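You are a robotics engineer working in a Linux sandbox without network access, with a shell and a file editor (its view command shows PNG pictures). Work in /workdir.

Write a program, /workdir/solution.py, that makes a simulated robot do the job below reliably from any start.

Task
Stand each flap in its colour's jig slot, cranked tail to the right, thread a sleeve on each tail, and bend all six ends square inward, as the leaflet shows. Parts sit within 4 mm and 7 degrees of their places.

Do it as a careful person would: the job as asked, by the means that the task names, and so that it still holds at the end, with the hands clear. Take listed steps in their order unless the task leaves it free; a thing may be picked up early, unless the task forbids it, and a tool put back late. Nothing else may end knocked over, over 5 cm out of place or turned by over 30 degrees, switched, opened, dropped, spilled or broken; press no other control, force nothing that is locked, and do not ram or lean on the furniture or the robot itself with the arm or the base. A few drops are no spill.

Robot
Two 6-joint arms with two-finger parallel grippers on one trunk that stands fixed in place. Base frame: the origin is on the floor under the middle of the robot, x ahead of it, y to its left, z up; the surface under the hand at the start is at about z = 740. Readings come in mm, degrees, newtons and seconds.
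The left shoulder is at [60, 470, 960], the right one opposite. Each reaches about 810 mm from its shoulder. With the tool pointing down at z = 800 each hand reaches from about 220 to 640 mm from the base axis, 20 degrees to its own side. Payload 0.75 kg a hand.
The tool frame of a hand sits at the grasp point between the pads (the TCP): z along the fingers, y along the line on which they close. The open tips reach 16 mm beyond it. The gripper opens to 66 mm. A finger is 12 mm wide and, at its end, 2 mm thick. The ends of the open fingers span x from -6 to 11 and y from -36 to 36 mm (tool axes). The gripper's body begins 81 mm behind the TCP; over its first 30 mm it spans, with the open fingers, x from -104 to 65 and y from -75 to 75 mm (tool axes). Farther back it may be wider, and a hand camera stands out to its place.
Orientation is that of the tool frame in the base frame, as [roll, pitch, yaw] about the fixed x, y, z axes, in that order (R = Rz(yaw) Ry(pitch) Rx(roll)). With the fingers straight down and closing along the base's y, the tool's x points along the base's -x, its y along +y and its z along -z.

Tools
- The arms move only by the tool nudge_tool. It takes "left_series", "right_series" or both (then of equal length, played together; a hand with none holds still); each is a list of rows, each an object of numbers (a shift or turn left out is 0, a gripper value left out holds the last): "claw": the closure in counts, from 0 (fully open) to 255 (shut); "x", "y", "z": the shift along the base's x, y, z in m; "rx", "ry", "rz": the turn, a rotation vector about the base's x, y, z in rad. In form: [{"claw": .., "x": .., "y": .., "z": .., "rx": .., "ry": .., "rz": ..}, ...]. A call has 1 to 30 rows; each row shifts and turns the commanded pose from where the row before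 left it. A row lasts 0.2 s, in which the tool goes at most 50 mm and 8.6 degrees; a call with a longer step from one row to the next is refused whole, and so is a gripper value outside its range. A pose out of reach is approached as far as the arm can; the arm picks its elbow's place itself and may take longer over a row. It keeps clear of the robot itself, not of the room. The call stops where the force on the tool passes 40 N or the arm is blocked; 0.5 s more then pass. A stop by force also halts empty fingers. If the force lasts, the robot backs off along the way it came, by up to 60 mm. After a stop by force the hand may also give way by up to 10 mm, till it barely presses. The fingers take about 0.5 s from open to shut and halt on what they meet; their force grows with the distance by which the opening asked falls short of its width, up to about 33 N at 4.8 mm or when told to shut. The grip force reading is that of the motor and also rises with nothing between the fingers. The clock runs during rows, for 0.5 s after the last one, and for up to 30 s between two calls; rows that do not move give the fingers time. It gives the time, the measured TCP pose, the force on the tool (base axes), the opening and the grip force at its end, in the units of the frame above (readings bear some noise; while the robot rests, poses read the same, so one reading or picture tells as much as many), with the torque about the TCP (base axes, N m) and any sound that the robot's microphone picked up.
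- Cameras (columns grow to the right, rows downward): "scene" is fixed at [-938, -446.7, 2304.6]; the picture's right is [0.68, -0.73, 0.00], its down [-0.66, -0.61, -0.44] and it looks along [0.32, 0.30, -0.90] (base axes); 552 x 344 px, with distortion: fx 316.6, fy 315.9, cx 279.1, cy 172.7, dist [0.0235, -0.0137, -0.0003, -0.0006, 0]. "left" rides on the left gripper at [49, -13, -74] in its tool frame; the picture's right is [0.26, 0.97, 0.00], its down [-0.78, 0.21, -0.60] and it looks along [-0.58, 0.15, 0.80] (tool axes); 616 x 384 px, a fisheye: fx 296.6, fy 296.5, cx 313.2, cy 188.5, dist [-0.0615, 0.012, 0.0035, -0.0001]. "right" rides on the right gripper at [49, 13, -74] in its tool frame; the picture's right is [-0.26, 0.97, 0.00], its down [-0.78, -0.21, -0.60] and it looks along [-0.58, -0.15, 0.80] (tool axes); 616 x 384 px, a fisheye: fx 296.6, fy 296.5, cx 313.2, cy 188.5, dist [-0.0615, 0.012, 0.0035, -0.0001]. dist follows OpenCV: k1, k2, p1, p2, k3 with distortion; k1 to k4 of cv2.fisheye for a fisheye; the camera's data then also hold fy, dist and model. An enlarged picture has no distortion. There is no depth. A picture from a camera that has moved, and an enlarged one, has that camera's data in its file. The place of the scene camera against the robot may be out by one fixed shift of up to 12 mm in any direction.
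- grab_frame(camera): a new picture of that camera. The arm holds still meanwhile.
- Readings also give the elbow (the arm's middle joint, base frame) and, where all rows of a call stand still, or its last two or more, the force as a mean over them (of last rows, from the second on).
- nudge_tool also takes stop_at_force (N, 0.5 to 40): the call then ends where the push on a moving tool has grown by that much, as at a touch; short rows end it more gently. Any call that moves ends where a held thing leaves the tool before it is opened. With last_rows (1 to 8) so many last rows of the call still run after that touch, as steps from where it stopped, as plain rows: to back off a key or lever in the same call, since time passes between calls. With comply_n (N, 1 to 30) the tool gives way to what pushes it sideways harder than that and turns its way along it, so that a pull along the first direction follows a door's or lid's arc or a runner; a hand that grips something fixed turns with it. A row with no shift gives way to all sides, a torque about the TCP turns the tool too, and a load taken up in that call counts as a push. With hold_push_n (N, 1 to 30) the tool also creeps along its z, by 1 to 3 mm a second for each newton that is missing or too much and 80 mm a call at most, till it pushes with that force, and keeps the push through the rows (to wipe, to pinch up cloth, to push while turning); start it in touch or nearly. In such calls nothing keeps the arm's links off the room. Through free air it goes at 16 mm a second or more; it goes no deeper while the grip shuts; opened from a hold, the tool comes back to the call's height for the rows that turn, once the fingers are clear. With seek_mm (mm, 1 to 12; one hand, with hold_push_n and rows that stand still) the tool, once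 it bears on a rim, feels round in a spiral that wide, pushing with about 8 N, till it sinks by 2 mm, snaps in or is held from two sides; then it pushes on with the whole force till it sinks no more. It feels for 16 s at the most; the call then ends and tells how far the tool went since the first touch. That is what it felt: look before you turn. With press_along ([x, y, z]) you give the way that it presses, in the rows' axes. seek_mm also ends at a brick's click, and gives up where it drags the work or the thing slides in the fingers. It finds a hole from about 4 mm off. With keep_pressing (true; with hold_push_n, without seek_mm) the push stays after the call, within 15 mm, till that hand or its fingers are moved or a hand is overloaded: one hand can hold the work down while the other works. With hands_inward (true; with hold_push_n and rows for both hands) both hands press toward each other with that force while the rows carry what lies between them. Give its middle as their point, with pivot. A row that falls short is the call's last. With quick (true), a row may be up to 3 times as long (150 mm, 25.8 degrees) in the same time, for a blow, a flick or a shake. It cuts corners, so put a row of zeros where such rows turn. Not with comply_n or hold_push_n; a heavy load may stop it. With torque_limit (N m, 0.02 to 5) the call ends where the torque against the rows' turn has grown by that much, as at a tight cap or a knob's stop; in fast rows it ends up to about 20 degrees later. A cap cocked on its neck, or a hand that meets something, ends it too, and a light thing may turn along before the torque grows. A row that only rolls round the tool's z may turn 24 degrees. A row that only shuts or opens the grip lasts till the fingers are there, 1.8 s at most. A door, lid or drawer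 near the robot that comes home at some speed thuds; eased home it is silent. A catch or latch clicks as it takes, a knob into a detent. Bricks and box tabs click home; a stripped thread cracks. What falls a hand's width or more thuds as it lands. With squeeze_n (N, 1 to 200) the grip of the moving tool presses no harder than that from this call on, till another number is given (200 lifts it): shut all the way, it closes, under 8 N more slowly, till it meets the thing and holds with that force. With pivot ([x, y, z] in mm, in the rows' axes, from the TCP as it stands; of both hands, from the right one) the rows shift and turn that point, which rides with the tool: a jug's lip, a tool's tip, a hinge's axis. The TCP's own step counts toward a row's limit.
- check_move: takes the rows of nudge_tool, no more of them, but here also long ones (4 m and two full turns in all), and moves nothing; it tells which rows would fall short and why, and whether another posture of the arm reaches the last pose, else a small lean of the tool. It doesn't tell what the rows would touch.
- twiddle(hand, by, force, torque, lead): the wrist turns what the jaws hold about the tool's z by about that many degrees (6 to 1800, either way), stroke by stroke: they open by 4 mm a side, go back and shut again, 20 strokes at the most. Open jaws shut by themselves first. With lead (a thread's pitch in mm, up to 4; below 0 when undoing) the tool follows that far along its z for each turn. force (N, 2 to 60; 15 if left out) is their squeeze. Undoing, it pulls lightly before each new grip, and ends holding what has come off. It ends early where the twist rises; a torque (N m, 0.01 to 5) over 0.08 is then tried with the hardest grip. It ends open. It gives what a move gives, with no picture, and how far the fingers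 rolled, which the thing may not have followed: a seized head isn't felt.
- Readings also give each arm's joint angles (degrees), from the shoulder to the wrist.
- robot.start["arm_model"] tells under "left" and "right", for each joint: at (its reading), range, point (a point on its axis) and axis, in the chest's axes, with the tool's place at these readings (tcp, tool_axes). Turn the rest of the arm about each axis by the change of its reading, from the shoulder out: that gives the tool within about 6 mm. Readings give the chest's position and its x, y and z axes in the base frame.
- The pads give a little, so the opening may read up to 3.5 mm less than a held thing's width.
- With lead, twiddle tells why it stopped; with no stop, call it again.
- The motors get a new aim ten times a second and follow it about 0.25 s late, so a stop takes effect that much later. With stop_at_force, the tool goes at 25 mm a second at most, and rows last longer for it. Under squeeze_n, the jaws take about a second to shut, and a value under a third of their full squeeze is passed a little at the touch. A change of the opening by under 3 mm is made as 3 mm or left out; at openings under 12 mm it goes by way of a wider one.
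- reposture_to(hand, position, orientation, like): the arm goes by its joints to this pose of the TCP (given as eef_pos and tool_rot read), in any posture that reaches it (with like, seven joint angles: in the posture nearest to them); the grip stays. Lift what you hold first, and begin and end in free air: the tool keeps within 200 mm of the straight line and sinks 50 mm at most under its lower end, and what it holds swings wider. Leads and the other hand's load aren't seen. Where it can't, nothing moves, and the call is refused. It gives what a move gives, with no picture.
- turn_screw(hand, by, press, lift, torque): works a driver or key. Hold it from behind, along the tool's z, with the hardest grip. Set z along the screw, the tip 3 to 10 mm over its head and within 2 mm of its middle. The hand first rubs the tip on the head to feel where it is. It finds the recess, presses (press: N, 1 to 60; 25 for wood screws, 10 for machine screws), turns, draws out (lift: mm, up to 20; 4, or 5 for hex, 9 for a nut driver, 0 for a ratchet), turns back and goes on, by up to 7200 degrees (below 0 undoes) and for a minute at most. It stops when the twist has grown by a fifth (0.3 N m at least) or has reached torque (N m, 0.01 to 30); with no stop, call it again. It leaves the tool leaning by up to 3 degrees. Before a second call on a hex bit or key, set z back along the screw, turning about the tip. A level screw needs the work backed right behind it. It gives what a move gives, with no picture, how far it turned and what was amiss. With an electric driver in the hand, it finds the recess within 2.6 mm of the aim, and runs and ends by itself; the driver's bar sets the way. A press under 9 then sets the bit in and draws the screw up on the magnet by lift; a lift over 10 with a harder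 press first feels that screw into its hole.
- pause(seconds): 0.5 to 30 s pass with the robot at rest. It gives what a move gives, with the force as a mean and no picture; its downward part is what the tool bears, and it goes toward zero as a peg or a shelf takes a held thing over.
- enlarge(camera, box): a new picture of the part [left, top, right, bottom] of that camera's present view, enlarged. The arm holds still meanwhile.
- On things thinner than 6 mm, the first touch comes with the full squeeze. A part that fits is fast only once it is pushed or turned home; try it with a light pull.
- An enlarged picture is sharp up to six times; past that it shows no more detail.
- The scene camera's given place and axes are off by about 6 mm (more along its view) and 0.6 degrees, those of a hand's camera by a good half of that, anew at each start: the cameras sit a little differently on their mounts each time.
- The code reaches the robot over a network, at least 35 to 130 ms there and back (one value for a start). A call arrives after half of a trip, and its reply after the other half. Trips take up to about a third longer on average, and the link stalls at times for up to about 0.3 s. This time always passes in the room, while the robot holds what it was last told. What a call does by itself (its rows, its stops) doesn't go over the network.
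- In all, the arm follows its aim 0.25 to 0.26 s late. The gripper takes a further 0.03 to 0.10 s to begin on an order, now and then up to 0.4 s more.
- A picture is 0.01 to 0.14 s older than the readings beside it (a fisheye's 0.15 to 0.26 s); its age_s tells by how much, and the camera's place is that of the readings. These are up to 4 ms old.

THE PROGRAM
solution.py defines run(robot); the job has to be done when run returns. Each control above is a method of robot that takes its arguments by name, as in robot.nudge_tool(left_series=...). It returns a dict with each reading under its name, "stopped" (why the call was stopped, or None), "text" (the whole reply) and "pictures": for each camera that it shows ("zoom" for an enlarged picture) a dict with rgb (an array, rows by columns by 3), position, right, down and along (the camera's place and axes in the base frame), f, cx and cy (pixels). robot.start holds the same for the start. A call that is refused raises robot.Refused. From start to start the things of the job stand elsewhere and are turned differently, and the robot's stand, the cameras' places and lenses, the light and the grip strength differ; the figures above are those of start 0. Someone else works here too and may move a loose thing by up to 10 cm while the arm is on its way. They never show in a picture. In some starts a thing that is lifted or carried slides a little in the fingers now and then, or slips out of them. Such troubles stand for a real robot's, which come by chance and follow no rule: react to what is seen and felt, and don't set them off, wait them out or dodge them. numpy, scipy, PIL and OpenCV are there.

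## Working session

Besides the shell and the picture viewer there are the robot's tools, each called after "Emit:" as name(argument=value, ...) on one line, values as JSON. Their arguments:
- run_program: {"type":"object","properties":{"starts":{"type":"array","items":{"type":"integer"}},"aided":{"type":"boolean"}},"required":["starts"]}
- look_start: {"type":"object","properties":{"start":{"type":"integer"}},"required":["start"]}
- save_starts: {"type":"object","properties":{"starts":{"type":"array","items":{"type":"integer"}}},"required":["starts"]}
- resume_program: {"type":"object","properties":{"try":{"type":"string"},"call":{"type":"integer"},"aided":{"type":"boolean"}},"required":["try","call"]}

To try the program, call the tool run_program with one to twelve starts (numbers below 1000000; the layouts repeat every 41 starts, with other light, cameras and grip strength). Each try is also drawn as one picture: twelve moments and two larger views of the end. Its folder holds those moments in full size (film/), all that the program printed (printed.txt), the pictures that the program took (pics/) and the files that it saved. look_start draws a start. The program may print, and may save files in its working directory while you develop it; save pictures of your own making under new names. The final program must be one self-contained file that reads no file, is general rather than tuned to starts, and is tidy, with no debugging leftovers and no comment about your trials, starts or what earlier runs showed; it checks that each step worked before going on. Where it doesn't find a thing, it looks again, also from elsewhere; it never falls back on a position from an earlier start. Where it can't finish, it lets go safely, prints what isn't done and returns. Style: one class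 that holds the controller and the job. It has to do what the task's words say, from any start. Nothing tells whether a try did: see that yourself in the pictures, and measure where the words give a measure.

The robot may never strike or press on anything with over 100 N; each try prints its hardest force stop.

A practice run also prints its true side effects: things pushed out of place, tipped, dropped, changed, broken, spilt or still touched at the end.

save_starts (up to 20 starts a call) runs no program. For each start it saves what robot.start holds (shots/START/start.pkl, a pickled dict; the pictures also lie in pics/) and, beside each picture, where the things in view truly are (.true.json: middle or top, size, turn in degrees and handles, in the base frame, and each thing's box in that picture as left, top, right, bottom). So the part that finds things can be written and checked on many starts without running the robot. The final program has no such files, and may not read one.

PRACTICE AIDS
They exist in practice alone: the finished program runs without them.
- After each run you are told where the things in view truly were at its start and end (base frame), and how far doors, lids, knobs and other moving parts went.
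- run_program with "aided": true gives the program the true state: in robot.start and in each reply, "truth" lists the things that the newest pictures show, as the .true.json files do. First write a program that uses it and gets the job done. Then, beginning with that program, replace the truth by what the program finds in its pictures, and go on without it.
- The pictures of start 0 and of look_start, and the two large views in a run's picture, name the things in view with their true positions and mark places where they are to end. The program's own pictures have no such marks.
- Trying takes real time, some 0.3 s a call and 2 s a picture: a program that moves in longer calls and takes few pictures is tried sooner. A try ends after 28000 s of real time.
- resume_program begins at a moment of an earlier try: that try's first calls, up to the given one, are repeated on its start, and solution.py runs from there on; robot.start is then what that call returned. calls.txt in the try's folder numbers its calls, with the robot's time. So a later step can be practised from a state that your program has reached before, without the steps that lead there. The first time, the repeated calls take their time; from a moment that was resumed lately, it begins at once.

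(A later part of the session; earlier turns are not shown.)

View /workdir/v.png

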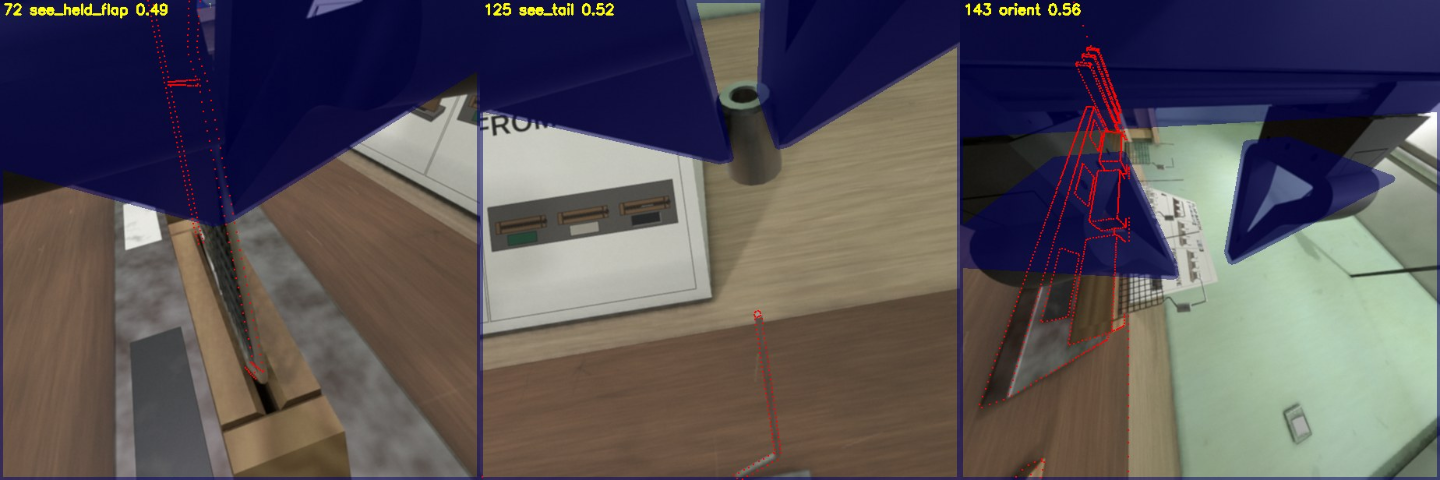

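Emit:
run_program(starts=[814651,990181,262150,119705,390853,492854,259550,400253,571174,107927,262442,14751])

```text
start 814651: the program ran to its end; ended at 692 s after 495 calls; force stops 0; side effects: none; picture: runs/047_start814651/film.png
truly, at the start (base frame, mm): green leaf flap middle [435.0, 88.0, 820.0], turned 0.0 degrees; white leaf flap middle [435.0, 23.0, 820.0], turned 0.0 degrees; barrel sleeve middle [430.0, -570.0, 775.0], turned -90.0 degrees; black leaf flap middle [435.0, 153.0, 820.0], turned 0.0 degrees; barrel sleeve middle [430.0, -630.0, 775.0], turned -90.0 degrees; black flap leg end middle [390.0, 155.0, 880.0], turned to -0.0 degrees (shut -110.0, open 110.0); flap jig middle [460.0, -240.0, 781.0], turned -90.0 degrees; flap work board middle [430.0, -240.0, 760.0], turned -90.0 degrees
truly, at the end (base frame, mm): green leaf flap middle [459.0, -114.0, 836.0], turned -90.0 degrees; barrel sleeve middle [459.0, -159.0, 872.0], turned -120.0 degrees; white leaf flap middle [458.0, -245.0, 836.0], turned -90.0 degrees; barrel sleeve middle [457.0, -290.0, 872.0], turned -134.0 degrees; black leaf flap middle [462.0, -374.0, 836.0], turned -90.0 degrees; black flap leg end middle [465.0, -345.0, 880.0], turned to 90.9 degrees (shut -110.0, open 110.0); white flap leg end middle [457.0, -216.0, 880.0], turned to 90.0 degrees (shut -110.0, open 110.0); green flap tail end middle [458.0, -143.0, 898.0], turned to 88.9 degrees (shut -110.0, open 110.0); green flap leg end middle [458.0, -85.0, 880.0], turned to 90.3 degrees (shut -110.0, open 110.0); flap jig middle [460.0, -240.0, 781.0], turned -90.0 degrees; flap work board middle [430.0, -240.0, 760.0], turned -90.0 degrees
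truly, parts that move: black flap leg end turns from -110 (shut) to 110 (open) degrees: -0 at the start, -0 to 90.9 on the way, 90.9 at the end; black flap tail end turns from -110 (shut) to 110 (open) degrees: 0 at the start, 0 to 91 on the way, 91 at the end; green flap leg end turns from -110 (shut) to 110 (open) degrees: -0 at the start, -0 to 90.3 on the way, 90.3 at the end; white flap leg end turns from -110 (shut) to 110 (open) degrees: 0 at the start, 0 to 90 on the way, 90 at the end; green flap tail end turns from -110 (shut) to 110 (open) degrees: 0 at the start, 0 to 88.9 on the way, 88.9 at the end; white flap tail end turns from -110 (shut) to 110 (open) degrees: -0 at the start, -0 to 90.2 on the way, 90.2 at the end
All three flaps are stood, sleeved and bent.

start 990181: the program ran to its end; ended at 733 s after 507 calls; force stops 0; side effects: none; picture: runs/047_start990181/film.png
truly, at the start (base frame, mm): green leaf flap middle [435.0, 88.0, 820.0], turned 0.0 degrees; white leaf flap middle [435.0, 23.0, 820.0], turned 0.0 degrees; black leaf flap middle [435.0, 153.0, 820.0], turned 0.0 degrees; black flap leg end middle [390.0, 155.0, 880.0], turned to -0.0 degrees (shut -110.0, open 110.0); white flap leg end middle [390.0, 25.0, 880.0], turned to 0.0 degrees (shut -110.0, open 110.0); green flap tail end middle [480.0, 91.0, 898.0], turned to 0.0 degrees (shut -110.0, open 110.0); flap jig middle [460.0, -240.0, 781.0], turned -90.0 degrees; flap work board middle [430.0, -240.0, 760.0], turned -90.0 degrees
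truly, at the end (base frame, mm): green leaf flap middle [458.0, -114.0, 836.0], turned -90.0 degrees; barrel sleeve middle [456.0, -159.0, 872.0], turned -121.0 degrees; white leaf flap middle [462.0, -244.0, 836.0], turned -90.0 degrees; barrel sleeve middle [464.0, -289.0, 872.0], turned -125.0 degrees; black leaf flap middle [461.0, -374.0, 836.0], turned -90.0 degrees; barrel sleeve middle [462.0, -419.0, 872.0], turned -136.0 degrees; black flap tail end middle [463.0, -403.0, 898.0], turned to 91.1 degrees (shut -110.0, open 110.0); black flap leg end middle [463.0, -345.0, 879.0], turned to 91.7 degrees (shut -110.0, open 110.0); white flap leg end middle [465.0, -215.0, 880.0], turned to 91.0 degrees (shut -110.0, open 110.0); green flap tail end middle [455.0, -143.0, 898.0], turned to 88.2 degrees (shut -110.0, open 110.0); flap jig middle [460.0, -240.0, 781.0], turned -90.0 degrees; green flap leg end middle [456.0, -85.0, 880.0], turned to 90.4 degrees (shut -110.0, open 110.0); flap work board middle [430.0, -240.0, 760.0], turned -90.0 degrees
truly, parts that move: black flap leg end turns from -110 (shut) to 110 (open) degrees: -0 at the start, -0 to 91.7 on the way, 91.7 at the end; white flap leg end turns from -110 (shut) to 110 (open) degrees: 0 at the start, 0 to 91 on the way, 91 at the end; green flap tail end turns from -110 (shut) to 110 (open) degrees: 0 at the start, 0 to 88.2 on the way, 88.2 at the end; black flap tail end turns from -110 (shut) to 110 (open) degrees: 0 at the start, 0 to 91.1 on the way, 91.1 at the end; green flap leg end turns from -110 (shut) to 110 (open) degrees: -0 at the start, -0 to 90.4 on the way, 90.4 at the end; white flap tail end turns from -110 (shut) to 110 (open) degrees: -0 at the start, -0 to 89.4 on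 the way, 89.4 at the end
All three flaps are stood, sleeved and bent.

start 262150: the program ran to its end; ended at 750 s after 527 calls; force stops 0; side effects: none; picture: runs/047_start262150/film.png
truly, at the start (base frame, mm): green leaf flap middle [435.0, 138.0, 820.0], turned 0.0 degrees; barrel sleeve middle [430.0, -460.0, 775.0], turned -90.0 degrees; white leaf flap middle [435.0, 73.0, 820.0], turned 0.0 degrees; barrel sleeve middle [430.0, -520.0, 775.0], turned -90.0 degrees; black leaf flap middle [435.0, 203.0, 820.0], turned 0.0 degrees; barrel sleeve middle [430.0, -580.0, 775.0], turned -90.0 degrees; black flap leg end middle [390.0, 205.0, 880.0], turned to -0.0 degrees (shut -110.0, open 110.0); black flap tail end middle [480.0, 206.0, 898.0], turned to 0.0 degrees (shut -110.0, open 110.0); white flap leg end middle [390.0, 75.0, 880.0], turned to 0.0 degrees (shut -110.0, open 110.0); green flap leg end middle [390.0, 140.0, 880.0], turned to -0.0 degrees (shut -110.0, open 110.0); white flap tail end middle [480.0, 76.0, 898.0], turned to -0.0 degrees (shut -110.0, open 110.0); flap jig middle [460.0, -190.0, 781.0], turned -90.0 degrees; flap work board middle [430.0, -190.0, 760.0], turned -90.0 degrees
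truly, at the end (base frame, mm): green leaf flap middle [459.0, -65.0, 836.0], turned -90.0 degrees; barrel sleeve middle [459.0, -110.0, 872.0], turned -121.0 degrees; white leaf flap middle [458.0, -194.0, 836.0], turned -90.0 degrees; black leaf flap middle [458.0, -325.0, 836.0], turned -90.0 degrees; barrel sleeve middle [456.0, -370.0, 872.0], turned -141.0 degrees; black flap tail end middle [454.0, -354.0, 897.0], turned to 91.7 degrees (shut -110.0, open 110.0); black flap leg end middle [455.0, -296.0, 879.0], turned to 92.1 degrees (shut -110.0, open 110.0); white flap leg end middle [456.0, -165.0, 880.0], turned to 89.6 degrees (shut -110.0, open 110.0); green flap tail end middle [459.0, -94.0, 898.0], turned to 88.8 degrees (shut -110.0, open 110.0); flap jig middle [460.0, -190.0, 781.0], turned -90.0 degrees; flap work board middle [430.0, -190.0, 760.0], turned -90.0 degrees; green flap leg end middle [459.0, -36.0, 880.0], turned to 91.2 degrees (shut -110.0, open 110.0)
truly, parts that move: black flap leg end turns from -110 (shut) to 110 (open) degrees: -0 at the start, -0 to 94.2 on the way, 92.1 at the end; black flap tail end turns from -110 (shut) to 110 (open) degrees: 0 at the start, 0 to 91.7 on the way, 91.7 at the end; white flap leg end turns from -110 (shut) to 110 (open) degrees: 0 at the start, 0 to 89.6 on the way, 89.6 at the end; green flap leg end turns from -110 (shut) to 110 (open) degrees: -0 at the start, -0 to 91.2 on the way, 91.2 at the end; white flap tail end turns from -110 (shut) to 110 (open) degrees: -0 at the start, -0 to 89.5 on the way, 89.5 at the end; green flap tail end turns from -110 (shut) to 110 (open) degrees: 0 at the start, 0 to 88.8 on the way, 88.8 at the end
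All three flaps are stood, sleeved and bent.

start 119705: the program ran to its end; ended at 696 s after 497 calls; force stops 0; side effects: none; picture: runs/047_start119705/film.png
truly, at the start (base frame, mm): green leaf flap middle [435.0, 88.0, 820.0], turned 0.0 degrees; barrel sleeve middle [430.0, -510.0, 775.0], turned -90.0 degrees; white leaf flap middle [435.0, 23.0, 820.0], turned 0.0 degrees; barrel sleeve middle [430.0, -570.0, 775.0], turned -90.0 degrees; black leaf flap middle [435.0, 153.0, 820.0], turned 0.0 degrees; barrel sleeve middle [430.0, -630.0, 775.0], turned -90.0 degrees; black flap leg end middle [390.0, 155.0, 880.0], turned to -0.0 degrees (shut -110.0, open 110.0); green flap leg end middle [390.0, 90.0, 880.0], turned to -0.0 degrees (shut -110.0, open 110.0); white flap leg end middle [390.0, 25.0, 880.0], turned to 0.0 degrees (shut -110.0, open 110.0); black flap tail end middle [480.0, 156.0, 898.0], turned to 0.0 degrees (shut -110.0, open 110.0); green flap tail end middle [480.0, 91.0, 898.0], turned to 0.0 degrees (shut -110.0, open 110.0); flap jig middle [460.0, -240.0, 781.0], turned -90.0 degrees; flap work board middle [430.0, -240.0, 760.0], turned -90.0 degrees
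truly, at the end (base frame, mm): green leaf flap middle [459.0, -115.0, 836.0], turned -90.0 degrees; barrel sleeve middle [459.0, -160.0, 872.0], turned -122.0 degrees; white leaf flap middle [462.0, -244.0, 836.0], turned -90.0 degrees; barrel sleeve middle [464.0, -289.0, 872.0], turned -128.0 degrees; black leaf flap middle [458.0, -374.0, 836.0], turned -90.0 degrees; barrel sleeve middle [456.0, -419.0, 872.0], turned -176.0 degrees; black flap tail end middle [454.0, -403.0, 897.0], turned to 92.4 degrees (shut -110.0, open 110.0); black flap leg end middle [455.0, -345.0, 879.0], turned to 91.9 degrees (shut -110.0, open 110.0); white flap leg end middle [465.0, -215.0, 879.0], turned to 91.6 degrees (shut -110.0, open 110.0); green flap tail end middle [458.0, -144.0, 898.0], turned to 89.8 degrees (shut -110.0, open 110.0); flap jig middle [460.0, -240.0, 781.0], turned -90.0 degrees; green flap leg end middle [459.0, -86.0, 880.0], turned to 91.2 degrees (shut -110.0, open 110.0); flap work board middle [430.0, -240.0, 760.0], turned -90.0 degrees
truly, parts that move: black flap leg end turns from -110 (shut) to 110 (open) degrees: -0 at the start, -0 to 91.9 on the way, 91.9 at the end; green flap leg end turns from -110 (shut) to 110 (open) degrees: -0 at the start, -0 to 91.2 on the way, 91.2 at the end; white flap leg end turns from -110 (shut) to 110 (open) degrees: 0 at the start, 0 to 91.6 on the way, 91.6 at the end; black flap tail end turns from -110 (shut) to 110 (open) degrees: 0 at the start, 0 to 92.4 on the way, 92.4 at the end; green flap tail end turns from -110 (shut) to 110 (open) degrees: 0 at the start, 0 to 89.8 on the way, 89.8 at the end; white flap tail end turns from -110 (shut) to 110 (open) degrees: -0 at the start, -0 to 90.7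 on the way, 90.7 at the end
All three flaps are stood, sleeved and bent.

start 390853: the program ran to its end; ended at 726 s after 517 calls; force stops 1, the hardest at 40 N; side effects: none; picture: runs/047_start390853/film.png
truly, at the start (base frame, mm): green leaf flap middle [435.0, 88.0, 820.0], turned 0.0 degrees; barrel sleeve middle [430.0, -510.0, 775.0], turned -90.0 degrees; white leaf flap middle [435.0, 23.0, 820.0], turned 0.0 degrees; barrel sleeve middle [430.0, -570.0, 775.0], turned -90.0 degrees; black leaf flap middle [435.0, 153.0, 820.0], turned 0.0 degrees; barrel sleeve middle [430.0, -630.0, 775.0], turned -90.0 degrees; black flap leg end middle [390.0, 155.0, 880.0], turned to -0.0 degrees (shut -110.0, open 110.0); green flap leg end middle [390.0, 90.0, 880.0], turned to -0.0 degrees (shut -110.0, open 110.0); white flap leg end middle [390.0, 25.0, 880.0], turned to 0.0 degrees (shut -110.0, open 110.0); flap jig middle [460.0, -240.0, 781.0], turned -90.0 degrees; flap work board middle [430.0, -240.0, 760.0], turned -90.0 degrees
truly, at the end (base frame, mm): green leaf flap middle [458.0, -114.0, 836.0], turned -90.0 degrees; barrel sleeve middle [456.0, -159.0, 872.0], turned -121.0 degrees; white leaf flap middle [459.0, -244.0, 836.0], turned -90.0 degrees; barrel sleeve middle [459.0, -289.0, 872.0], turned -126.0 degrees; black leaf flap middle [462.0, -374.0, 836.0], turned -90.0 degrees; barrel sleeve middle [462.0, -419.0, 872.0], turned -121.0 degrees; black flap tail end middle [463.0, -403.0, 897.0], turned to 92.1 degrees (shut -110.0, open 110.0); black flap leg end middle [463.0, -345.0, 880.0], turned to 91.1 degrees (shut -110.0, open 110.0); white flap leg end middle [459.0, -215.0, 880.0],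 turned to 90.9 degrees (shut -110.0, open 110.0); green flap tail end middle [455.0, -143.0, 898.0], turned to 89.3 degrees (shut -110.0, open 110.0); flap jig middle [460.0, -240.0, 781.0], turned -90.0 degrees; green flap leg end middle [456.0, -85.0, 880.0], turned to 90.5 degrees (shut -110.0, open 110.0); flap work board middle [430.0, -240.0, 760.0], turned -90.0 degrees
truly, parts that move: black flap leg end turns from -110 (shut) to 110 (open) degrees: -0 at the start, -0 to 91.1 on the way, 91.1 at the end; green flap leg end turns from -110 (shut) to 110 (open) degrees: -0 at the start, -0 to 90.5 on the way, 90.5 at the end; white flap leg end turns from -110 (shut) to 110 (open) degrees: 0 at the start, 0 to 90.9 on the way, 90.9 at the end; white flap tail end turns from -110 (shut) to 110 (open) degrees: -0 at the start, -0 to 90.9 on the way, 90.9 at the end; black flap tail end turns from -110 (shut) to 110 (open) degrees: 0 at the start, 0 to 92.1 on the way, 92.1 at the end; green flap tail end turns from -110 (shut) to 110 (open) degrees: 0 at the start, 0 to 89.3 on the way, 89.3 at the end
All three flaps are stood, sleeved and bent.

start 492854: the program ran to its end; ended at 760 s after 527 calls; force stops 0; side effects: none; picture: runs/047_start492854/film.png
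truly, at the start (base frame, mm): green leaf flap middle [435.0, -12.0, 820.0], turned 0.0 degrees; barrel sleeve middle [430.0, -610.0, 775.0], turned -90.0 degrees; white leaf flap middle [435.0, -77.0, 820.0], turned 0.0 degrees; barrel sleeve middle [430.0, -670.0, 775.0], turned -90.0 degrees; black leaf flap middle [435.0, 53.0, 820.0], turned 0.0 degrees; barrel sleeve middle [430.0, -730.0, 775.0], turned -90.0 degrees; black flap leg end middle [390.0, 55.0, 880.0], turned to -0.0 degrees (shut -110.0, open 110.0); green flap leg end middle [390.0, -10.0, 880.0], turned to -0.0 degrees (shut -110.0, open 110.0); black flap tail end middle [480.0, 56.0, 898.0], turned to 0.0 degrees (shut -110.0, open 110.0); white flap leg end middle [390.0, -75.0, 880.0], turned to 0.0 degrees (shut -110.0, open 110.0); green flap tail end middle [480.0, -9.0, 898.0], turned to 0.0 degrees (shut -110.0, open 110.0); flap jig middle [460.0, -340.0, 781.0], turned -90.0 degrees; flap work board middle [430.0, -340.0, 760.0], turned -90.0 degrees
truly, at the end (base frame, mm): green leaf flap middle [458.0, -214.0, 836.0], turned -90.0 degrees; barrel sleeve middle [455.0, -259.0, 872.0], turned -116.0 degrees; white leaf flap middle [458.0, -344.0, 836.0], turned -90.0 degrees; barrel sleeve middle [455.0, -389.0, 872.0], turned -125.0 degrees; black leaf flap middle [458.0, -475.0, 836.0], turned -90.0 degrees; barrel sleeve middle [456.0, -520.0, 872.0], turned -135.0 degrees; white flap tail end middle [454.0, -373.0, 897.0], turned to 91.4 degrees (shut -110.0, open 110.0); white flap leg end middle [455.0, -315.0, 879.0], turned to 91.6 degrees (shut -110.0, open 110.0); green flap tail end middle [454.0, -243.0, 898.0], turned to 90.9 degrees (shut -110.0, open 110.0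); black flap leg end middle [455.0, -446.0, 879.0], turned to 92.3 degrees (shut -110.0, open 110.0); green flap leg end middle [455.0, -185.0, 880.0], turned to 90.6 degrees (shut -110.0, open 110.0); black flap tail end middle [454.0, -504.0, 897.0], turned to 92.4 degrees (shut -110.0, open 110.0); flap jig middle [460.0, -340.0, 781.0], turned -90.0 degrees; flap work board middle [430.0, -340.0, 760.0], turned -90.0 degrees
truly, parts that move: black flap leg end turns from -110 (shut) to 110 (open) degrees: -0 at the start, -0 to 92.4 on the way, 92.3 at the end; green flap leg end turns from -110 (shut) to 110 (open) degrees: -0 at the start, -0 to 90.6 on the way, 90.6 at the end; black flap tail end turns from -110 (shut) to 110 (open) degrees: 0 at the start, 0 to 93.3 on the way, 92.4 at the end; white flap leg end turns from -110 (shut) to 110 (open) degrees: 0 at the start, 0 to 91.6 on the way, 91.6 at the end; green flap tail end turns from -110 (shut) to 110 (open) degrees: 0 at the start, 0 to 90.9 on the way, 90.9 at the end; white flap tail end turns from -110 (shut) to 110 (open) degrees: -0 at the start, -0 to 91.4 on the way, 91.4 at the end
All three flaps are stood, sleeved and bent.

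start 259550: the program ran to its end; ended at 740 s after 499 calls; force stops 0; side effects: none; picture: runs/047_start259550/film.png
truly, at the start (base frame, mm): green leaf flap middle [485.0, 138.0, 820.0], turned 0.0 degrees; white leaf flap middle [485.0, 73.0, 820.0], turned 0.0 degrees; barrel sleeve middle [480.0, -520.0, 775.0], turned -90.0 degrees; black leaf flap middle [485.0, 203.0, 820.0], turned 0.0 degrees; barrel sleeve middle [480.0, -580.0, 775.0], turned -90.0 degrees; black flap leg end middle [440.0, 205.0, 880.0], turned to -0.0 degrees (shut -110.0, open 110.0); green flap leg end middle [440.0, 140.0, 880.0], turned to -0.0 degrees (shut -110.0, open 110.0); black flap tail end middle [530.0, 206.0, 898.0], turned to 0.0 degrees (shut -110.0, open 110.0); white flap leg end middle [440.0, 75.0, 880.0], turned to 0.0 degrees (shut -110.0, open 110.0); flap jig middle [510.0, -190.0, 781.0], turned -90.0 degrees; flap work board middle [480.0, -190.0, 760.0], turned -90.0 degrees
truly, at the end (base frame, mm): green leaf flap middle [512.0, -65.0, 836.0], turned -90.0 degrees; barrel sleeve middle [514.0, -110.0, 872.0], turned -126.0 degrees; white leaf flap middle [508.0, -195.0, 836.0], turned -90.0 degrees; black leaf flap middle [508.0, -324.0, 836.0], turned -90.0 degrees; barrel sleeve middle [506.0, -369.0, 872.0], turned -136.0 degrees; black flap tail end middle [504.0, -353.0, 897.0], turned to 91.5 degrees (shut -110.0, open 110.0); white flap leg end middle [507.0, -166.0, 880.0], turned to 90.2 degrees (shut -110.0, open 110.0); green flap tail end middle [516.0, -94.0, 898.0], turned to 89.6 degrees (shut -110.0, open 110.0); flap jig middle [510.0, -190.0, 781.0], turned -90.0 degrees; flap work board middle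 [480.0, -190.0, 760.0], turned -90.0 degrees; green flap leg end middle [515.0, -36.0, 880.0], turned to 90.7 degrees (shut -110.0, open 110.0)
truly, parts that move: black flap leg end turns from -110 (shut) to 110 (open) degrees: -0 at the start, -0 to 91.8 on the way, 91.8 at the end; green flap leg end turns from -110 (shut) to 110 (open) degrees: -0 at the start, -0 to 90.7 on the way, 90.7 at the end; black flap tail end turns from -110 (shut) to 110 (open) degrees: 0 at the start, 0 to 91.5 on the way, 91.5 at the end; white flap leg end turns from -110 (shut) to 110 (open) degrees: 0 at the start, 0 to 90.2 on the way, 90.2 at the end; green flap tail end turns from -110 (shut) to 110 (open) degrees: 0 at the start, 0 to 89.6 on the way, 89.6 at the end; white flap tail end turns from -110 (shut) to 110 (open) degrees: -0 at the start, -0 to 90.8 on the way, 90.8 at the end
All three flaps are stood, sleeved and bent.

start 400253: the program ran to its end; ended at 779 s after 535 calls; force stops 0; side effects: none; picture: runs/047_start400253/film.png
truly, at the start (base frame, mm): green leaf flap middle [485.0, 188.0, 820.0], turned 0.0 degrees; barrel sleeve middle [480.0, -410.0, 775.0], turned -90.0 degrees; white leaf flap middle [485.0, 123.0, 820.0], turned 0.0 degrees; barrel sleeve middle [480.0, -470.0, 775.0], turned -90.0 degrees; black leaf flap middle [485.0, 253.0, 820.0], turned 0.0 degrees; barrel sleeve middle [480.0, -530.0, 775.0], turned -90.0 degrees; green cloth middle [692.0, -762.0, 759.0], its own corners [[790.0, -843.0, 741.0], [701.0, -703.0, 744.0], [735.0, -671.0, 758.0], [560.0, -864.0, 741.0]], 31% lying open
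truly, at the end (base frame, mm): green leaf flap middle [508.0, -15.0, 836.0], turned -90.0 degrees; barrel sleeve middle [505.0, -59.0, 872.0], turned -116.0 degrees; white leaf flap middle [508.0, -145.0, 836.0], turned -90.0 degrees; barrel sleeve middle [506.0, -190.0, 872.0], turned -134.0 degrees; black leaf flap middle [508.0, -274.0, 836.0], turned -90.0 degrees; barrel sleeve middle [506.0, -319.0, 872.0], turned -140.0 degrees; white flap leg end middle [505.0, -116.0, 880.0], turned to 88.6 degrees (shut -110.0, open 110.0); green flap tail end middle [504.0, -44.0, 898.0], turned to 88.5 degrees (shut -110.0, open 110.0); flap jig middle [510.0, -140.0, 781.0], turned -90.0 degrees; flap work board middle [480.0, -140.0, 760.0], turned -90.0 degrees; green flap leg end middle [505.0, 14.0, 881.0], turned to 86.5 degrees (shut -110.0, open 110.0)
truly, parts that move: black flap leg end turns from -110 (shut) to 110 (open) degrees: -0 at the start, -0 to 90 on the way, 90 at the end; green flap leg end turns from -110 (shut) to 110 (open) degrees: -0 at the start, -0 to 86.5 on the way, 86.5 at the end; black flap tail end turns from -110 (shut) to 110 (open) degrees: 0 at the start, 0 to 89.1 on the way, 89.1 at the end; white flap leg end turns from -110 (shut) to 110 (open) degrees: 0 at the start, 0 to 88.6 on the way, 88.6 at the end; green flap tail end turns from -110 (shut) to 110 (open) degrees: 0 at the start, 0 to 88.5 on the way, 88.5 at the end; white flap tail end turns from -110 (shut) to 110 (open) degrees: -0 at the start, -0 to 88.5 on the way, 88.5 at the end
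All three flaps are stood, sleeved and bent.

start 571174: the program ran to its end; ended at 716 s after 502 calls; force stops 0; side effects: none; picture: runs/047_start571174/film.png
truly, at the start (base frame, mm): green leaf flap middle [435.0, 88.0, 820.0], turned 0.0 degrees; barrel sleeve middle [430.0, -510.0, 775.0], turned -90.0 degrees; white leaf flap middle [435.0, 23.0, 820.0], turned 0.0 degrees; barrel sleeve middle [430.0, -570.0, 775.0], turned -90.0 degrees; black leaf flap middle [435.0, 153.0, 820.0], turned 0.0 degrees; barrel sleeve middle [430.0, -630.0, 775.0], turned -90.0 degrees; green flap leg end middle [390.0, 90.0, 880.0], turned to -0.0 degrees (shut -110.0, open 110.0); black flap leg end middle [390.0, 155.0, 880.0], turned to -0.0 degrees (shut -110.0, open 110.0); white flap leg end middle [390.0, 25.0, 880.0], turned to 0.0 degrees (shut -110.0, open 110.0); green flap tail end middle [480.0, 91.0, 898.0], turned to 0.0 degrees (shut -110.0, open 110.0); flap jig middle [460.0, -240.0, 781.0], turned -90.0 degrees; flap work board middle [430.0, -240.0, 760.0], turned -90.0 degrees
truly, at the end (base frame, mm): green leaf flap middle [458.0, -114.0, 836.0], turned -90.0 degrees; barrel sleeve middle [457.0, -159.0, 872.0], turned -120.0 degrees; white leaf flap middle [458.0, -244.0, 836.0], turned -90.0 degrees; barrel sleeve middle [456.0, -289.0, 872.0], turned -139.0 degrees; black leaf flap middle [458.0, -374.0, 836.0], turned -90.0 degrees; barrel sleeve middle [456.0, -419.0, 872.0], turned -131.0 degrees; black flap tail end middle [454.0, -403.0, 897.0], turned to 91.4 degrees (shut -110.0, open 110.0); black flap leg end middle [455.0, -345.0, 879.0], turned to 91.8 degrees (shut -110.0, open 110.0); green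 flap tail end middle [455.0, -143.0, 898.0], turned to 89.9 degrees (shut -110.0, open 110.0); flap jig middle [460.0, -240.0, 781.0], turned -90.0 degrees; green flap leg end middle [456.0, -85.0, 880.0], turned to 89.7 degrees (shut -110.0, open 110.0); flap work board middle [430.0, -240.0, 760.0], turned -90.0 degrees
truly, parts that move: green flap leg end turns from -110 (shut) to 110 (open) degrees: -0 at the start, -0 to 89.7 on the way, 89.7 at the end; black flap leg end turns from -110 (shut) to 110 (open) degrees: -0 at the start, -0 to 91.8 on the way, 91.8 at the end; white flap leg end turns from -110 (shut) to 110 (open) degrees: 0 at the start, 0 to 91.1 on the way, 91.1 at the end; green flap tail end turns from -110 (shut) to 110 (open) degrees: 0 at the start, 0 to 89.9 on the way, 89.9 at the end; black flap tail end turns from -110 (shut) to 110 (open) degrees: 0 at the start, 0 to 91.4 on the way, 91.4 at the end; white flap tail end turns from -110 (shut) to 110 (open) degrees: -0 at the start, -0 to 89.5 on the way, 89.5 at the end
All three flaps are stood, sleeved and bent.

start 107927: the program ran to its end; ended at 706 s after 509 calls; force stops 0; side effects: none; picture: runs/047_start107927/film.png
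truly, at the start (base frame, mm): green leaf flap middle [485.0, 188.0, 820.0], turned 0.0 degrees; white leaf flap middle [485.0, 123.0, 820.0], turned 0.0 degrees; barrel sleeve middle [480.0, -470.0, 775.0], turned -90.0 degrees; black leaf flap middle [485.0, 253.0, 820.0], turned 0.0 degrees; barrel sleeve middle [480.0, -530.0, 775.0], turned -90.0 degrees; green flap leg end middle [440.0, 190.0, 880.0], turned to -0.0 degrees (shut -110.0, open 110.0); white flap leg end middle [440.0, 125.0, 880.0], turned to 0.0 degrees (shut -110.0, open 110.0); black flap leg end middle [440.0, 255.0, 880.0], turned to -0.0 degrees (shut -110.0, open 110.0); flap jig middle [510.0, -140.0, 781.0], turned -90.0 degrees; flap work board middle [480.0, -140.0, 760.0], turned -90.0 degrees
truly, at the end (base frame, mm): green leaf flap middle [508.0, -15.0, 836.0], turned -90.0 degrees; barrel sleeve middle [506.0, -60.0, 872.0], turned -132.0 degrees; white leaf flap middle [508.0, -144.0, 836.0], turned -90.0 degrees; barrel sleeve middle [506.0, -189.0, 872.0], turned -133.0 degrees; black leaf flap middle [509.0, -274.0, 836.0], turned -90.0 degrees; barrel sleeve middle [509.0, -319.0, 872.0], turned -135.0 degrees; black flap tail end middle [509.0, -303.0, 898.0], turned to 91.3 degrees (shut -110.0, open 110.0); white flap leg end middle [505.0, -115.0, 880.0], turned to 90.3 degrees (shut -110.0, open 110.0); green flap tail end middle [504.0, -44.0, 899.0], turned to 87.2 degrees (shut -110.0, open 110.0); flap jig middle [510.0, -140.0, 781.0], turned -90.0 degrees; flap work board middle [480.0, -140.0, 760.0], turned -90.0 degrees; green flap leg end middle [505.0, 14.0, 880.0], turned to 88.8 degrees (shut -110.0, open 110.0)
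truly, parts that move: green flap leg end turns from -110 (shut) to 110 (open) degrees: -0 at the start, -0 to 88.8 on the way, 88.8 at the end; white flap leg end turns from -110 (shut) to 110 (open) degrees: 0 at the start, 0 to 90.3 on the way, 90.3 at the end; black flap leg end turns from -110 (shut) to 110 (open) degrees: -0 at the start, -0 to 91.2 on the way, 91.2 at the end; black flap tail end turns from -110 (shut) to 110 (open) degrees: 0 at the start, 0 to 91.3 on the way, 91.3 at the end; green flap tail end turns from -110 (shut) to 110 (open) degrees: 0 at the start, 0 to 87.2 on the way, 87.2 at the end; white flap tail end turns from -110 (shut) to 110 (open) degrees: -0 at the start, -0 to 89.3 on the way, 89.3 at the end
All three flaps are stood, sleeved and bent.

start 262442: the program ran to its end; ended at 691 s after 487 calls; force stops 0; side effects: none; picture: runs/047_start262442/film.png
truly, at the start (base frame, mm): green leaf flap middle [435.0, 138.0, 820.0], turned 0.0 degrees; barrel sleeve middle [430.0, -460.0, 775.0], turned -90.0 degrees; white leaf flap middle [435.0, 73.0, 820.0], turned 0.0 degrees; barrel sleeve middle [430.0, -520.0, 775.0], turned -90.0 degrees; black leaf flap middle [435.0, 203.0, 820.0], turned 0.0 degrees; barrel sleeve middle [430.0, -580.0, 775.0], turned -90.0 degrees; black flap leg end middle [390.0, 205.0, 880.0], turned to -0.0 degrees (shut -110.0, open 110.0); white flap leg end middle [390.0, 75.0, 880.0], turned to 0.0 degrees (shut -110.0, open 110.0); green flap leg end middle [390.0, 140.0, 880.0], turned to -0.0 degrees (shut -110.0, open 110.0); flap jig middle [460.0, -190.0, 781.0], turned -90.0 degrees; flap work board middle [430.0, -190.0, 760.0], turned -90.0 degrees
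truly, at the end (base frame, mm): green leaf flap middle [458.0, -64.0, 836.0], turned -90.0 degrees; barrel sleeve middle [456.0, -109.0, 872.0], turned -121.0 degrees; white leaf flap middle [462.0, -194.0, 836.0], turned -90.0 degrees; barrel sleeve middle [464.0, -239.0, 872.0], turned -128.0 degrees; black leaf flap middle [458.0, -324.0, 836.0], turned -90.0 degrees; barrel sleeve middle [456.0, -369.0, 872.0], turned -145.0 degrees; black flap tail end middle [454.0, -353.0, 897.0], turned to 91.4 degrees (shut -110.0, open 110.0); black flap leg end middle [455.0, -295.0, 879.0], turned to 91.8 degrees (shut -110.0, open 110.0); white flap leg end middle [465.0, -165.0, 880.0], turned to 90.8 degrees (shut -110.0, open 110.0); green flap tail end middle [454.0, -93.0, 898.0], turned to 89.8 degrees (shut -110.0, open 110.0); flap jig middle [460.0, -190.0, 781.0], turned -90.0 degrees; flap work board middle [430.0, -190.0, 760.0], turned -90.0 degrees; green flap leg end middle [455.0, -35.0, 880.0], turned to 90.8 degrees (shut -110.0, open 110.0)
truly, parts that move: black flap leg end turns from -110 (shut) to 110 (open) degrees: -0 at the start, -0 to 91.8 on the way, 91.8 at the end; white flap leg end turns from -110 (shut) to 110 (open) degrees: 0 at the start, 0 to 90.8 on the way, 90.8 at the end; green flap leg end turns from -110 (shut) to 110 (open) degrees: -0 at the start, -0 to 90.8 on the way, 90.8 at the end; black flap tail end turns from -110 (shut) to 110 (open) degrees: 0 at the start, 0 to 91.4 on the way, 91.4 at the end; green flap tail end turns from -110 (shut) to 110 (open) degrees: 0 at the start, 0 to 89.8 on the way, 89.8 at the end; white flap tail end turns from -110 (shut) to 110 (open) degrees: -0 at the start, -0 to 91 on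 the way, 91 at the end
All three flaps are stood, sleeved and bent.

start 14751: the program ran to its end; ended at 722 s after 506 calls; force stops 0; side effects: none; picture: runs/047_start14751/film.png
truly, at the start (base frame, mm): green leaf flap middle [435.0, 88.0, 820.0], turned 0.0 degrees; white leaf flap middle [435.0, 23.0, 820.0], turned 0.0 degrees; black leaf flap middle [435.0, 153.0, 820.0], turned 0.0 degrees; barrel sleeve middle [430.0, -630.0, 775.0], turned -90.0 degrees; white flap leg end middle [390.0, 25.0, 880.0], turned to 0.0 degrees (shut -110.0, open 110.0); green flap leg end middle [390.0, 90.0, 880.0], turned to -0.0 degrees (shut -110.0, open 110.0); flap jig middle [460.0, -240.0, 781.0], turned -90.0 degrees; flap work board middle [430.0, -240.0, 760.0], turned -90.0 degrees; black flap leg end middle [390.0, 155.0, 880.0], turned to -0.0 degrees (shut -110.0, open 110.0)
truly, at the end (base frame, mm): green leaf flap middle [458.0, -114.0, 836.0], turned -90.0 degrees; barrel sleeve middle [458.0, -159.0, 872.0], turned -124.0 degrees; white leaf flap middle [458.0, -245.0, 836.0], turned -90.0 degrees; barrel sleeve middle [457.0, -290.0, 872.0], turned -129.0 degrees; black leaf flap middle [462.0, -374.0, 836.0], turned -90.0 degrees; barrel sleeve middle [464.0, -419.0, 872.0], turned -137.0 degrees; black flap tail end middle [466.0, -403.0, 897.0], turned to 91.8 degrees (shut -110.0, open 110.0); black flap leg end middle [465.0, -345.0, 879.0], turned to 91.6 degrees (shut -110.0, open 110.0); white flap leg end middle [456.0, -216.0, 880.0], turned to 90.8 degrees (shut -110.0, open 110.0); green flap tail end middle [457.0, -143.0, 898.0], turned to 90.0 degrees (shut -110.0, open 110.0); green flap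 leg end middle [457.0, -85.0, 880.0], turned to 90.4 degrees (shut -110.0, open 110.0); flap jig middle [460.0, -240.0, 781.0], turned -90.0 degrees; flap work board middle [430.0, -240.0, 760.0], turned -90.0 degrees
truly, parts that move: white flap leg end turns from -110 (shut) to 110 (open) degrees: 0 at the start, 0 to 90.8 on the way, 90.8 at the end; green flap leg end turns from -110 (shut) to 110 (open) degrees: -0 at the start, -0 to 90.4 on the way, 90.4 at the end; black flap leg end turns from -110 (shut) to 110 (open) degrees: -0 at the start, -0 to 91.6 on the way, 91.6 at the end; white flap tail end turns from -110 (shut) to 110 (open) degrees: -0 at the start, -0 to 91.3 on the way, 91.3 at the end; black flap tail end turns from -110 (shut) to 110 (open) degrees: 0 at the start, 0 to 91.8 on the way, 91.8 at the end; green flap tail end turns from -110 (shut) to 110 (open) degrees: 0 at the start, 0 to 90 on the way, 90 at the end
All three flaps are stood, sleeved and bent.
```

```bash
cd /workdir; for d in runs/047_*; do echo $d; awk '$4!="pause"{printf "%s", ($4=="enlarge"?"e":($4=="reposture_to"?"R":"."))}' $d/calls.txt; echo; done
```

```text
runs/047_start107927
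R..e.e.R..e.e..e.e.e.e.e.ee..e.e.e.e.eeee..ee..ee.......e..e.e.....e..eeee.ee....eee.e..e..ee..ee.......e..e.e.....e..eeee.ee.....eee.e..e..ee..ee.......e..e.e.....e..eeee.ee......eee.e..e...eee..ee.ee....e.eee.eee......eee...eee..eee..ee.ee...e.eee.eee...eee...eee..eee..ee.ee...e.eee.eee..eee...eee.R...e........ee...e.........ee...e........ee...e........ee.........ee...e........ee...e........ee...ee...ee...ee.R
runs/047_start119705
R..e.e.R..e.e..e.e.e.e.e.ee..e.e.e.e.eeee..ee..ee.......e..e.e.....e..eeee.ee...........eee.e..e..ee..ee.......e..e.e.....e..eeee.ee....eee.e..e..ee..ee.......e..e.e.....e..eeee.ee...eee.e..e...eee..ee.ee...e.eee.eee.eee...eee..eee..ee.ee...e.eee.eee......eee...eee..eee..ee.ee...e.eee.eee.....eee...eee.R...e........ee...e........ee...e........ee...e........ee...e........ee...e.........ee...ee...ee...ee.R
runs/047_start14751
R..e.e.R..e.e..e.e.e.e.e.ee..e.e.e.e.eeee..ee..ee.......e..e.e.....e..eeee.ee..eee.e..e..ee..ee.......e..e.e.....e..eeee.ee.......eee.e..e..ee..ee.......e..e.e.....e..eeee.ee...eee.e..e...eee..ee.ee...e.eee.eee.........eee...eee..eee..ee.ee...e.eee.eee........eee...eee..eee..ee.ee...e.eee.eee.......eee...eee.R...e........ee...e.........ee...e.........ee...e.........ee...e........ee...e........ee...ee...ee...ee.R
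runs/047_start259550
R..e.e.R..e.e..e.e.e.e.e.ee..e.e.e.e.eeee..ee..ee.......e..e.e.....e..eeee.ee....eee.e..e..ee..ee.......e..e.e.....e..eeee.ee..eee.e..e..ee..ee.......e..e.e.....e..eeee.ee..eee.e..e...eee..ee.ee...e.eee.eee....eee...eee..eee..ee.ee...e.eee.eee.eee...eee..eee..ee.ee...e.eee.eee.......eee...eee.R...e.........ee...e.........ee...e........ee...e........ee........ee...e........ee...e........ee...ee...ee...ee.R
runs/047_start262150
R..e.e.R..e.e..e.e.e.e.e.ee..e.e.e.e.eeee..ee..ee.......e..e.e.....e..eeee.ee...........eee.e..e..ee..ee.......e..e.e.....e..eeee.ee..eee.e..e..ee..ee.......e..e.e.....e..eeee.ee....eee.e..e...eee..ee.ee...e.eee.eee..........eee...eee..eee..ee.ee...e.eee.eee.......eee...eee..eee..ee.ee...e.eee.eee..eee...eee.R...e........ee...e........ee...e........ee...e........ee...e........ee...e.........ee........ee........ee...ee...ee...ee.R
runs/047_start262442
R..e.e.R..e.e..e.e.e.e.e.ee..e.e.e.e.eeee..ee..ee.......e..e.e.....e..eeee.ee.......eee.e..e..ee..ee.......e..e.e.....e..eeee.ee..eee.e..e..ee..ee.......e..e.e.....e..eeee.ee..eee.e..e...eee..ee.ee...e.eee.eee..eee...eee..eee..ee.ee...e.eee.eee.....eee...eee..eee..ee.ee...e.eee.eee...eee...eee.R...e.........ee...e........ee...e........ee...e.........ee...e........ee...e.........ee...ee...ee...ee.R
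runs/047_start390853
R..e.e.R..e.e..e.e.e.e.e.ee..e.e.e.e.eeee..ee..ee.......e..e.e.....e..eeee.ee.......eee.e..e..ee..ee.......e..e.e.....e..eeee.ee..eee.e..e..ee..ee.......e..e.e.....e..eeee.ee.....eee.e..e...eee..ee.ee...e.eee.eee....eee...eee..eee..ee.ee...e.eee.eee....eee...eee..eee..ee.ee......R.eee..ee.ee...e.eee.eee....eee...eee.R...e........ee...e........ee...e.........ee...e........ee...e.........ee...e.........ee...ee...ee...ee.R
runs/047_start400253
R..e.e.R..e.e..e.e.e.e.e.ee..e.e.e.e.eeee..ee..ee.......e..e.e.....e..eeee.ee......eee.e..e..ee..ee.......e..e.e.....e..eeee.ee..eee.e..e..ee..ee.......e..e.e.....e..eeee.ee......eee.e..e...eee..ee.ee...e.eee.eee...........eee...eee..eee..ee.ee...e.eee.eee..eee...eee..eee..ee.ee....e.eee.eee...........eee...eee.R...e........ee.........ee...e.........ee...e.........ee...e.........ee...e.........ee...e.........ee...ee...ee........ee...ee.R
runs/047_start492854
R..e.e.R..e.e..e.e.e.e.e.ee..e.e.e.e.eeee..ee..ee.......e..e.e.....e..eeee.ee...eee.e..e..ee..ee.......e..e.e.....e..eeee.ee..eee.e..e..ee..ee.......e..e.e.....e..eeee.ee..eee.e..e...eee..ee.ee...e.eee.eee....eee...eee..eee..ee.ee...e.eee.eee...........eee...eee..eee..ee.ee...e.eee.eee....eee...eee.R...e........ee...e........ee...e.........ee.........ee........ee...e........ee...e........ee...e.........ee........ee...ee...ee...ee.R
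runs/047_start571174
R..e.e.R..e.e..e.e.e.e.e.ee..e.e.e.e.eeee..ee..ee.......e..e.e.....e..eeee.ee...eee.e..e..ee..ee.......e..e..e.....e..eeee.ee.eee.e..e..ee..ee.......e..e.e.....e..eeee.ee..eee.e..e...eee..ee.ee....e.eee.eee.........eee...eee..eee..ee.ee...e.eee.eee...........eee...eee..eee..ee.ee...e.eee.eee...eee...eee.R...e........ee...e.........ee...e.........ee...e........ee...e.........ee...e........ee...ee...ee...ee.R
runs/047_start814651
R..e.e.R..e.e..e.e.e.e.e.ee..e.e.e.e.eeee..ee..ee.......e..e.e.....e..eeee.ee.....eee.e..e..ee..ee.......e..e.e.....e..eeee.ee...eee.e..e..ee..ee.......e..e.e.....e..eeee.ee......eee.e..e...eee..ee.ee...e.eee.eee.....eee...eee..eee..ee.ee...e.eee.eee......eee...eee..eee..ee.ee...e.eee.eee.eee...eee.R...e........ee...e........ee...e.........ee...e.........ee...e........ee...e........ee...ee...ee...ee.R
runs/047_start990181
R..e.e.R..e.e..e.e.e.e.e.ee..e.e.e.e.eeee..ee..ee.......e..e.e.....e..eeee.ee...eee.e..e..ee..ee.......e..e.e.....e..eeee.ee....eee.e..e..ee..ee.......e..e.e.....e..eeee.ee..eee.e..e...eee..ee.ee...e.eee.eee...........eee...eee..eee..ee.ee...e.eee.eee...........eee...eee..eee..ee.ee...e.eee.eee.....eee...eee.R...e.........ee...e.........ee...e.........ee...e.........ee...e.........ee...e........ee...ee...ee...ee.R
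```

```bash
cd /workdir && python - <<'EOF'
import cv2,glob,numpy as np
rows=[]
for s in (814651,262150,259550):
    fs=sorted(glob.glob(f'runs/047_start{s}/pics/*_zoom.png'))
    ims=[cv2.resize(cv2.rotate(cv2.imread(fs[k]),cv2.ROTATE_90_CLOCKWISE),(400,400),interpolation=cv2.INTER_AREA) for k in (-5,-3,-1)]
    cv2.putText(ims[0],str(s),(4,20),0,.7,(0,255,255),2)
    rows.append(np.hstack(ims))
cv2.imwrite('v.png',np.vstack(rows))
EOF
cat runs/047_start390853/printed.txt; awk '$4!="pause"' runs/047_start390853/calls.txt | sed -n '276,292p'; cmp solution.py runs/047_start390853/solution.py && cmp solution.py job.py && echo same; cp job.py old/job_j_final047.py; grep -n -E "open\(|print\(|import " solution.py
```

```text
All three flaps are stood, sleeved and bent.
345 453.7 s nudge_tool
346 454.6 s nudge_tool
347 455.9 s nudge_tool
348 457.9 s nudge_tool
349 459.5 s nudge_tool
350 460.4 s reposture_to
351 463.5 s nudge_tool
353 464.7 s enlarge
354 464.9 s enlarge
355 466.1 s enlarge
356 467.7 s nudge_tool
357 470.8 s nudge_tool
360 473.0 s enlarge
361 473.2 s enlarge
362 475.5 s nudge_tool
364 476.6 s enlarge
365 476.8 s enlarge
same
7:from contextlib import suppress
8:from types import SimpleNamespace
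10:import cv2
11:import numpy as np
12:from numpy.linalg import inv, norm
13:from scipy.linalg import block_diag
14:from scipy.optimize import linear_sum_assignment
15:from scipy.spatial.transform import Rotation
1391:            print('All three flaps are stood, sleeved and bent.')
1397:            print(f'Stopped because {trouble}. Not done: {undone}.')
```

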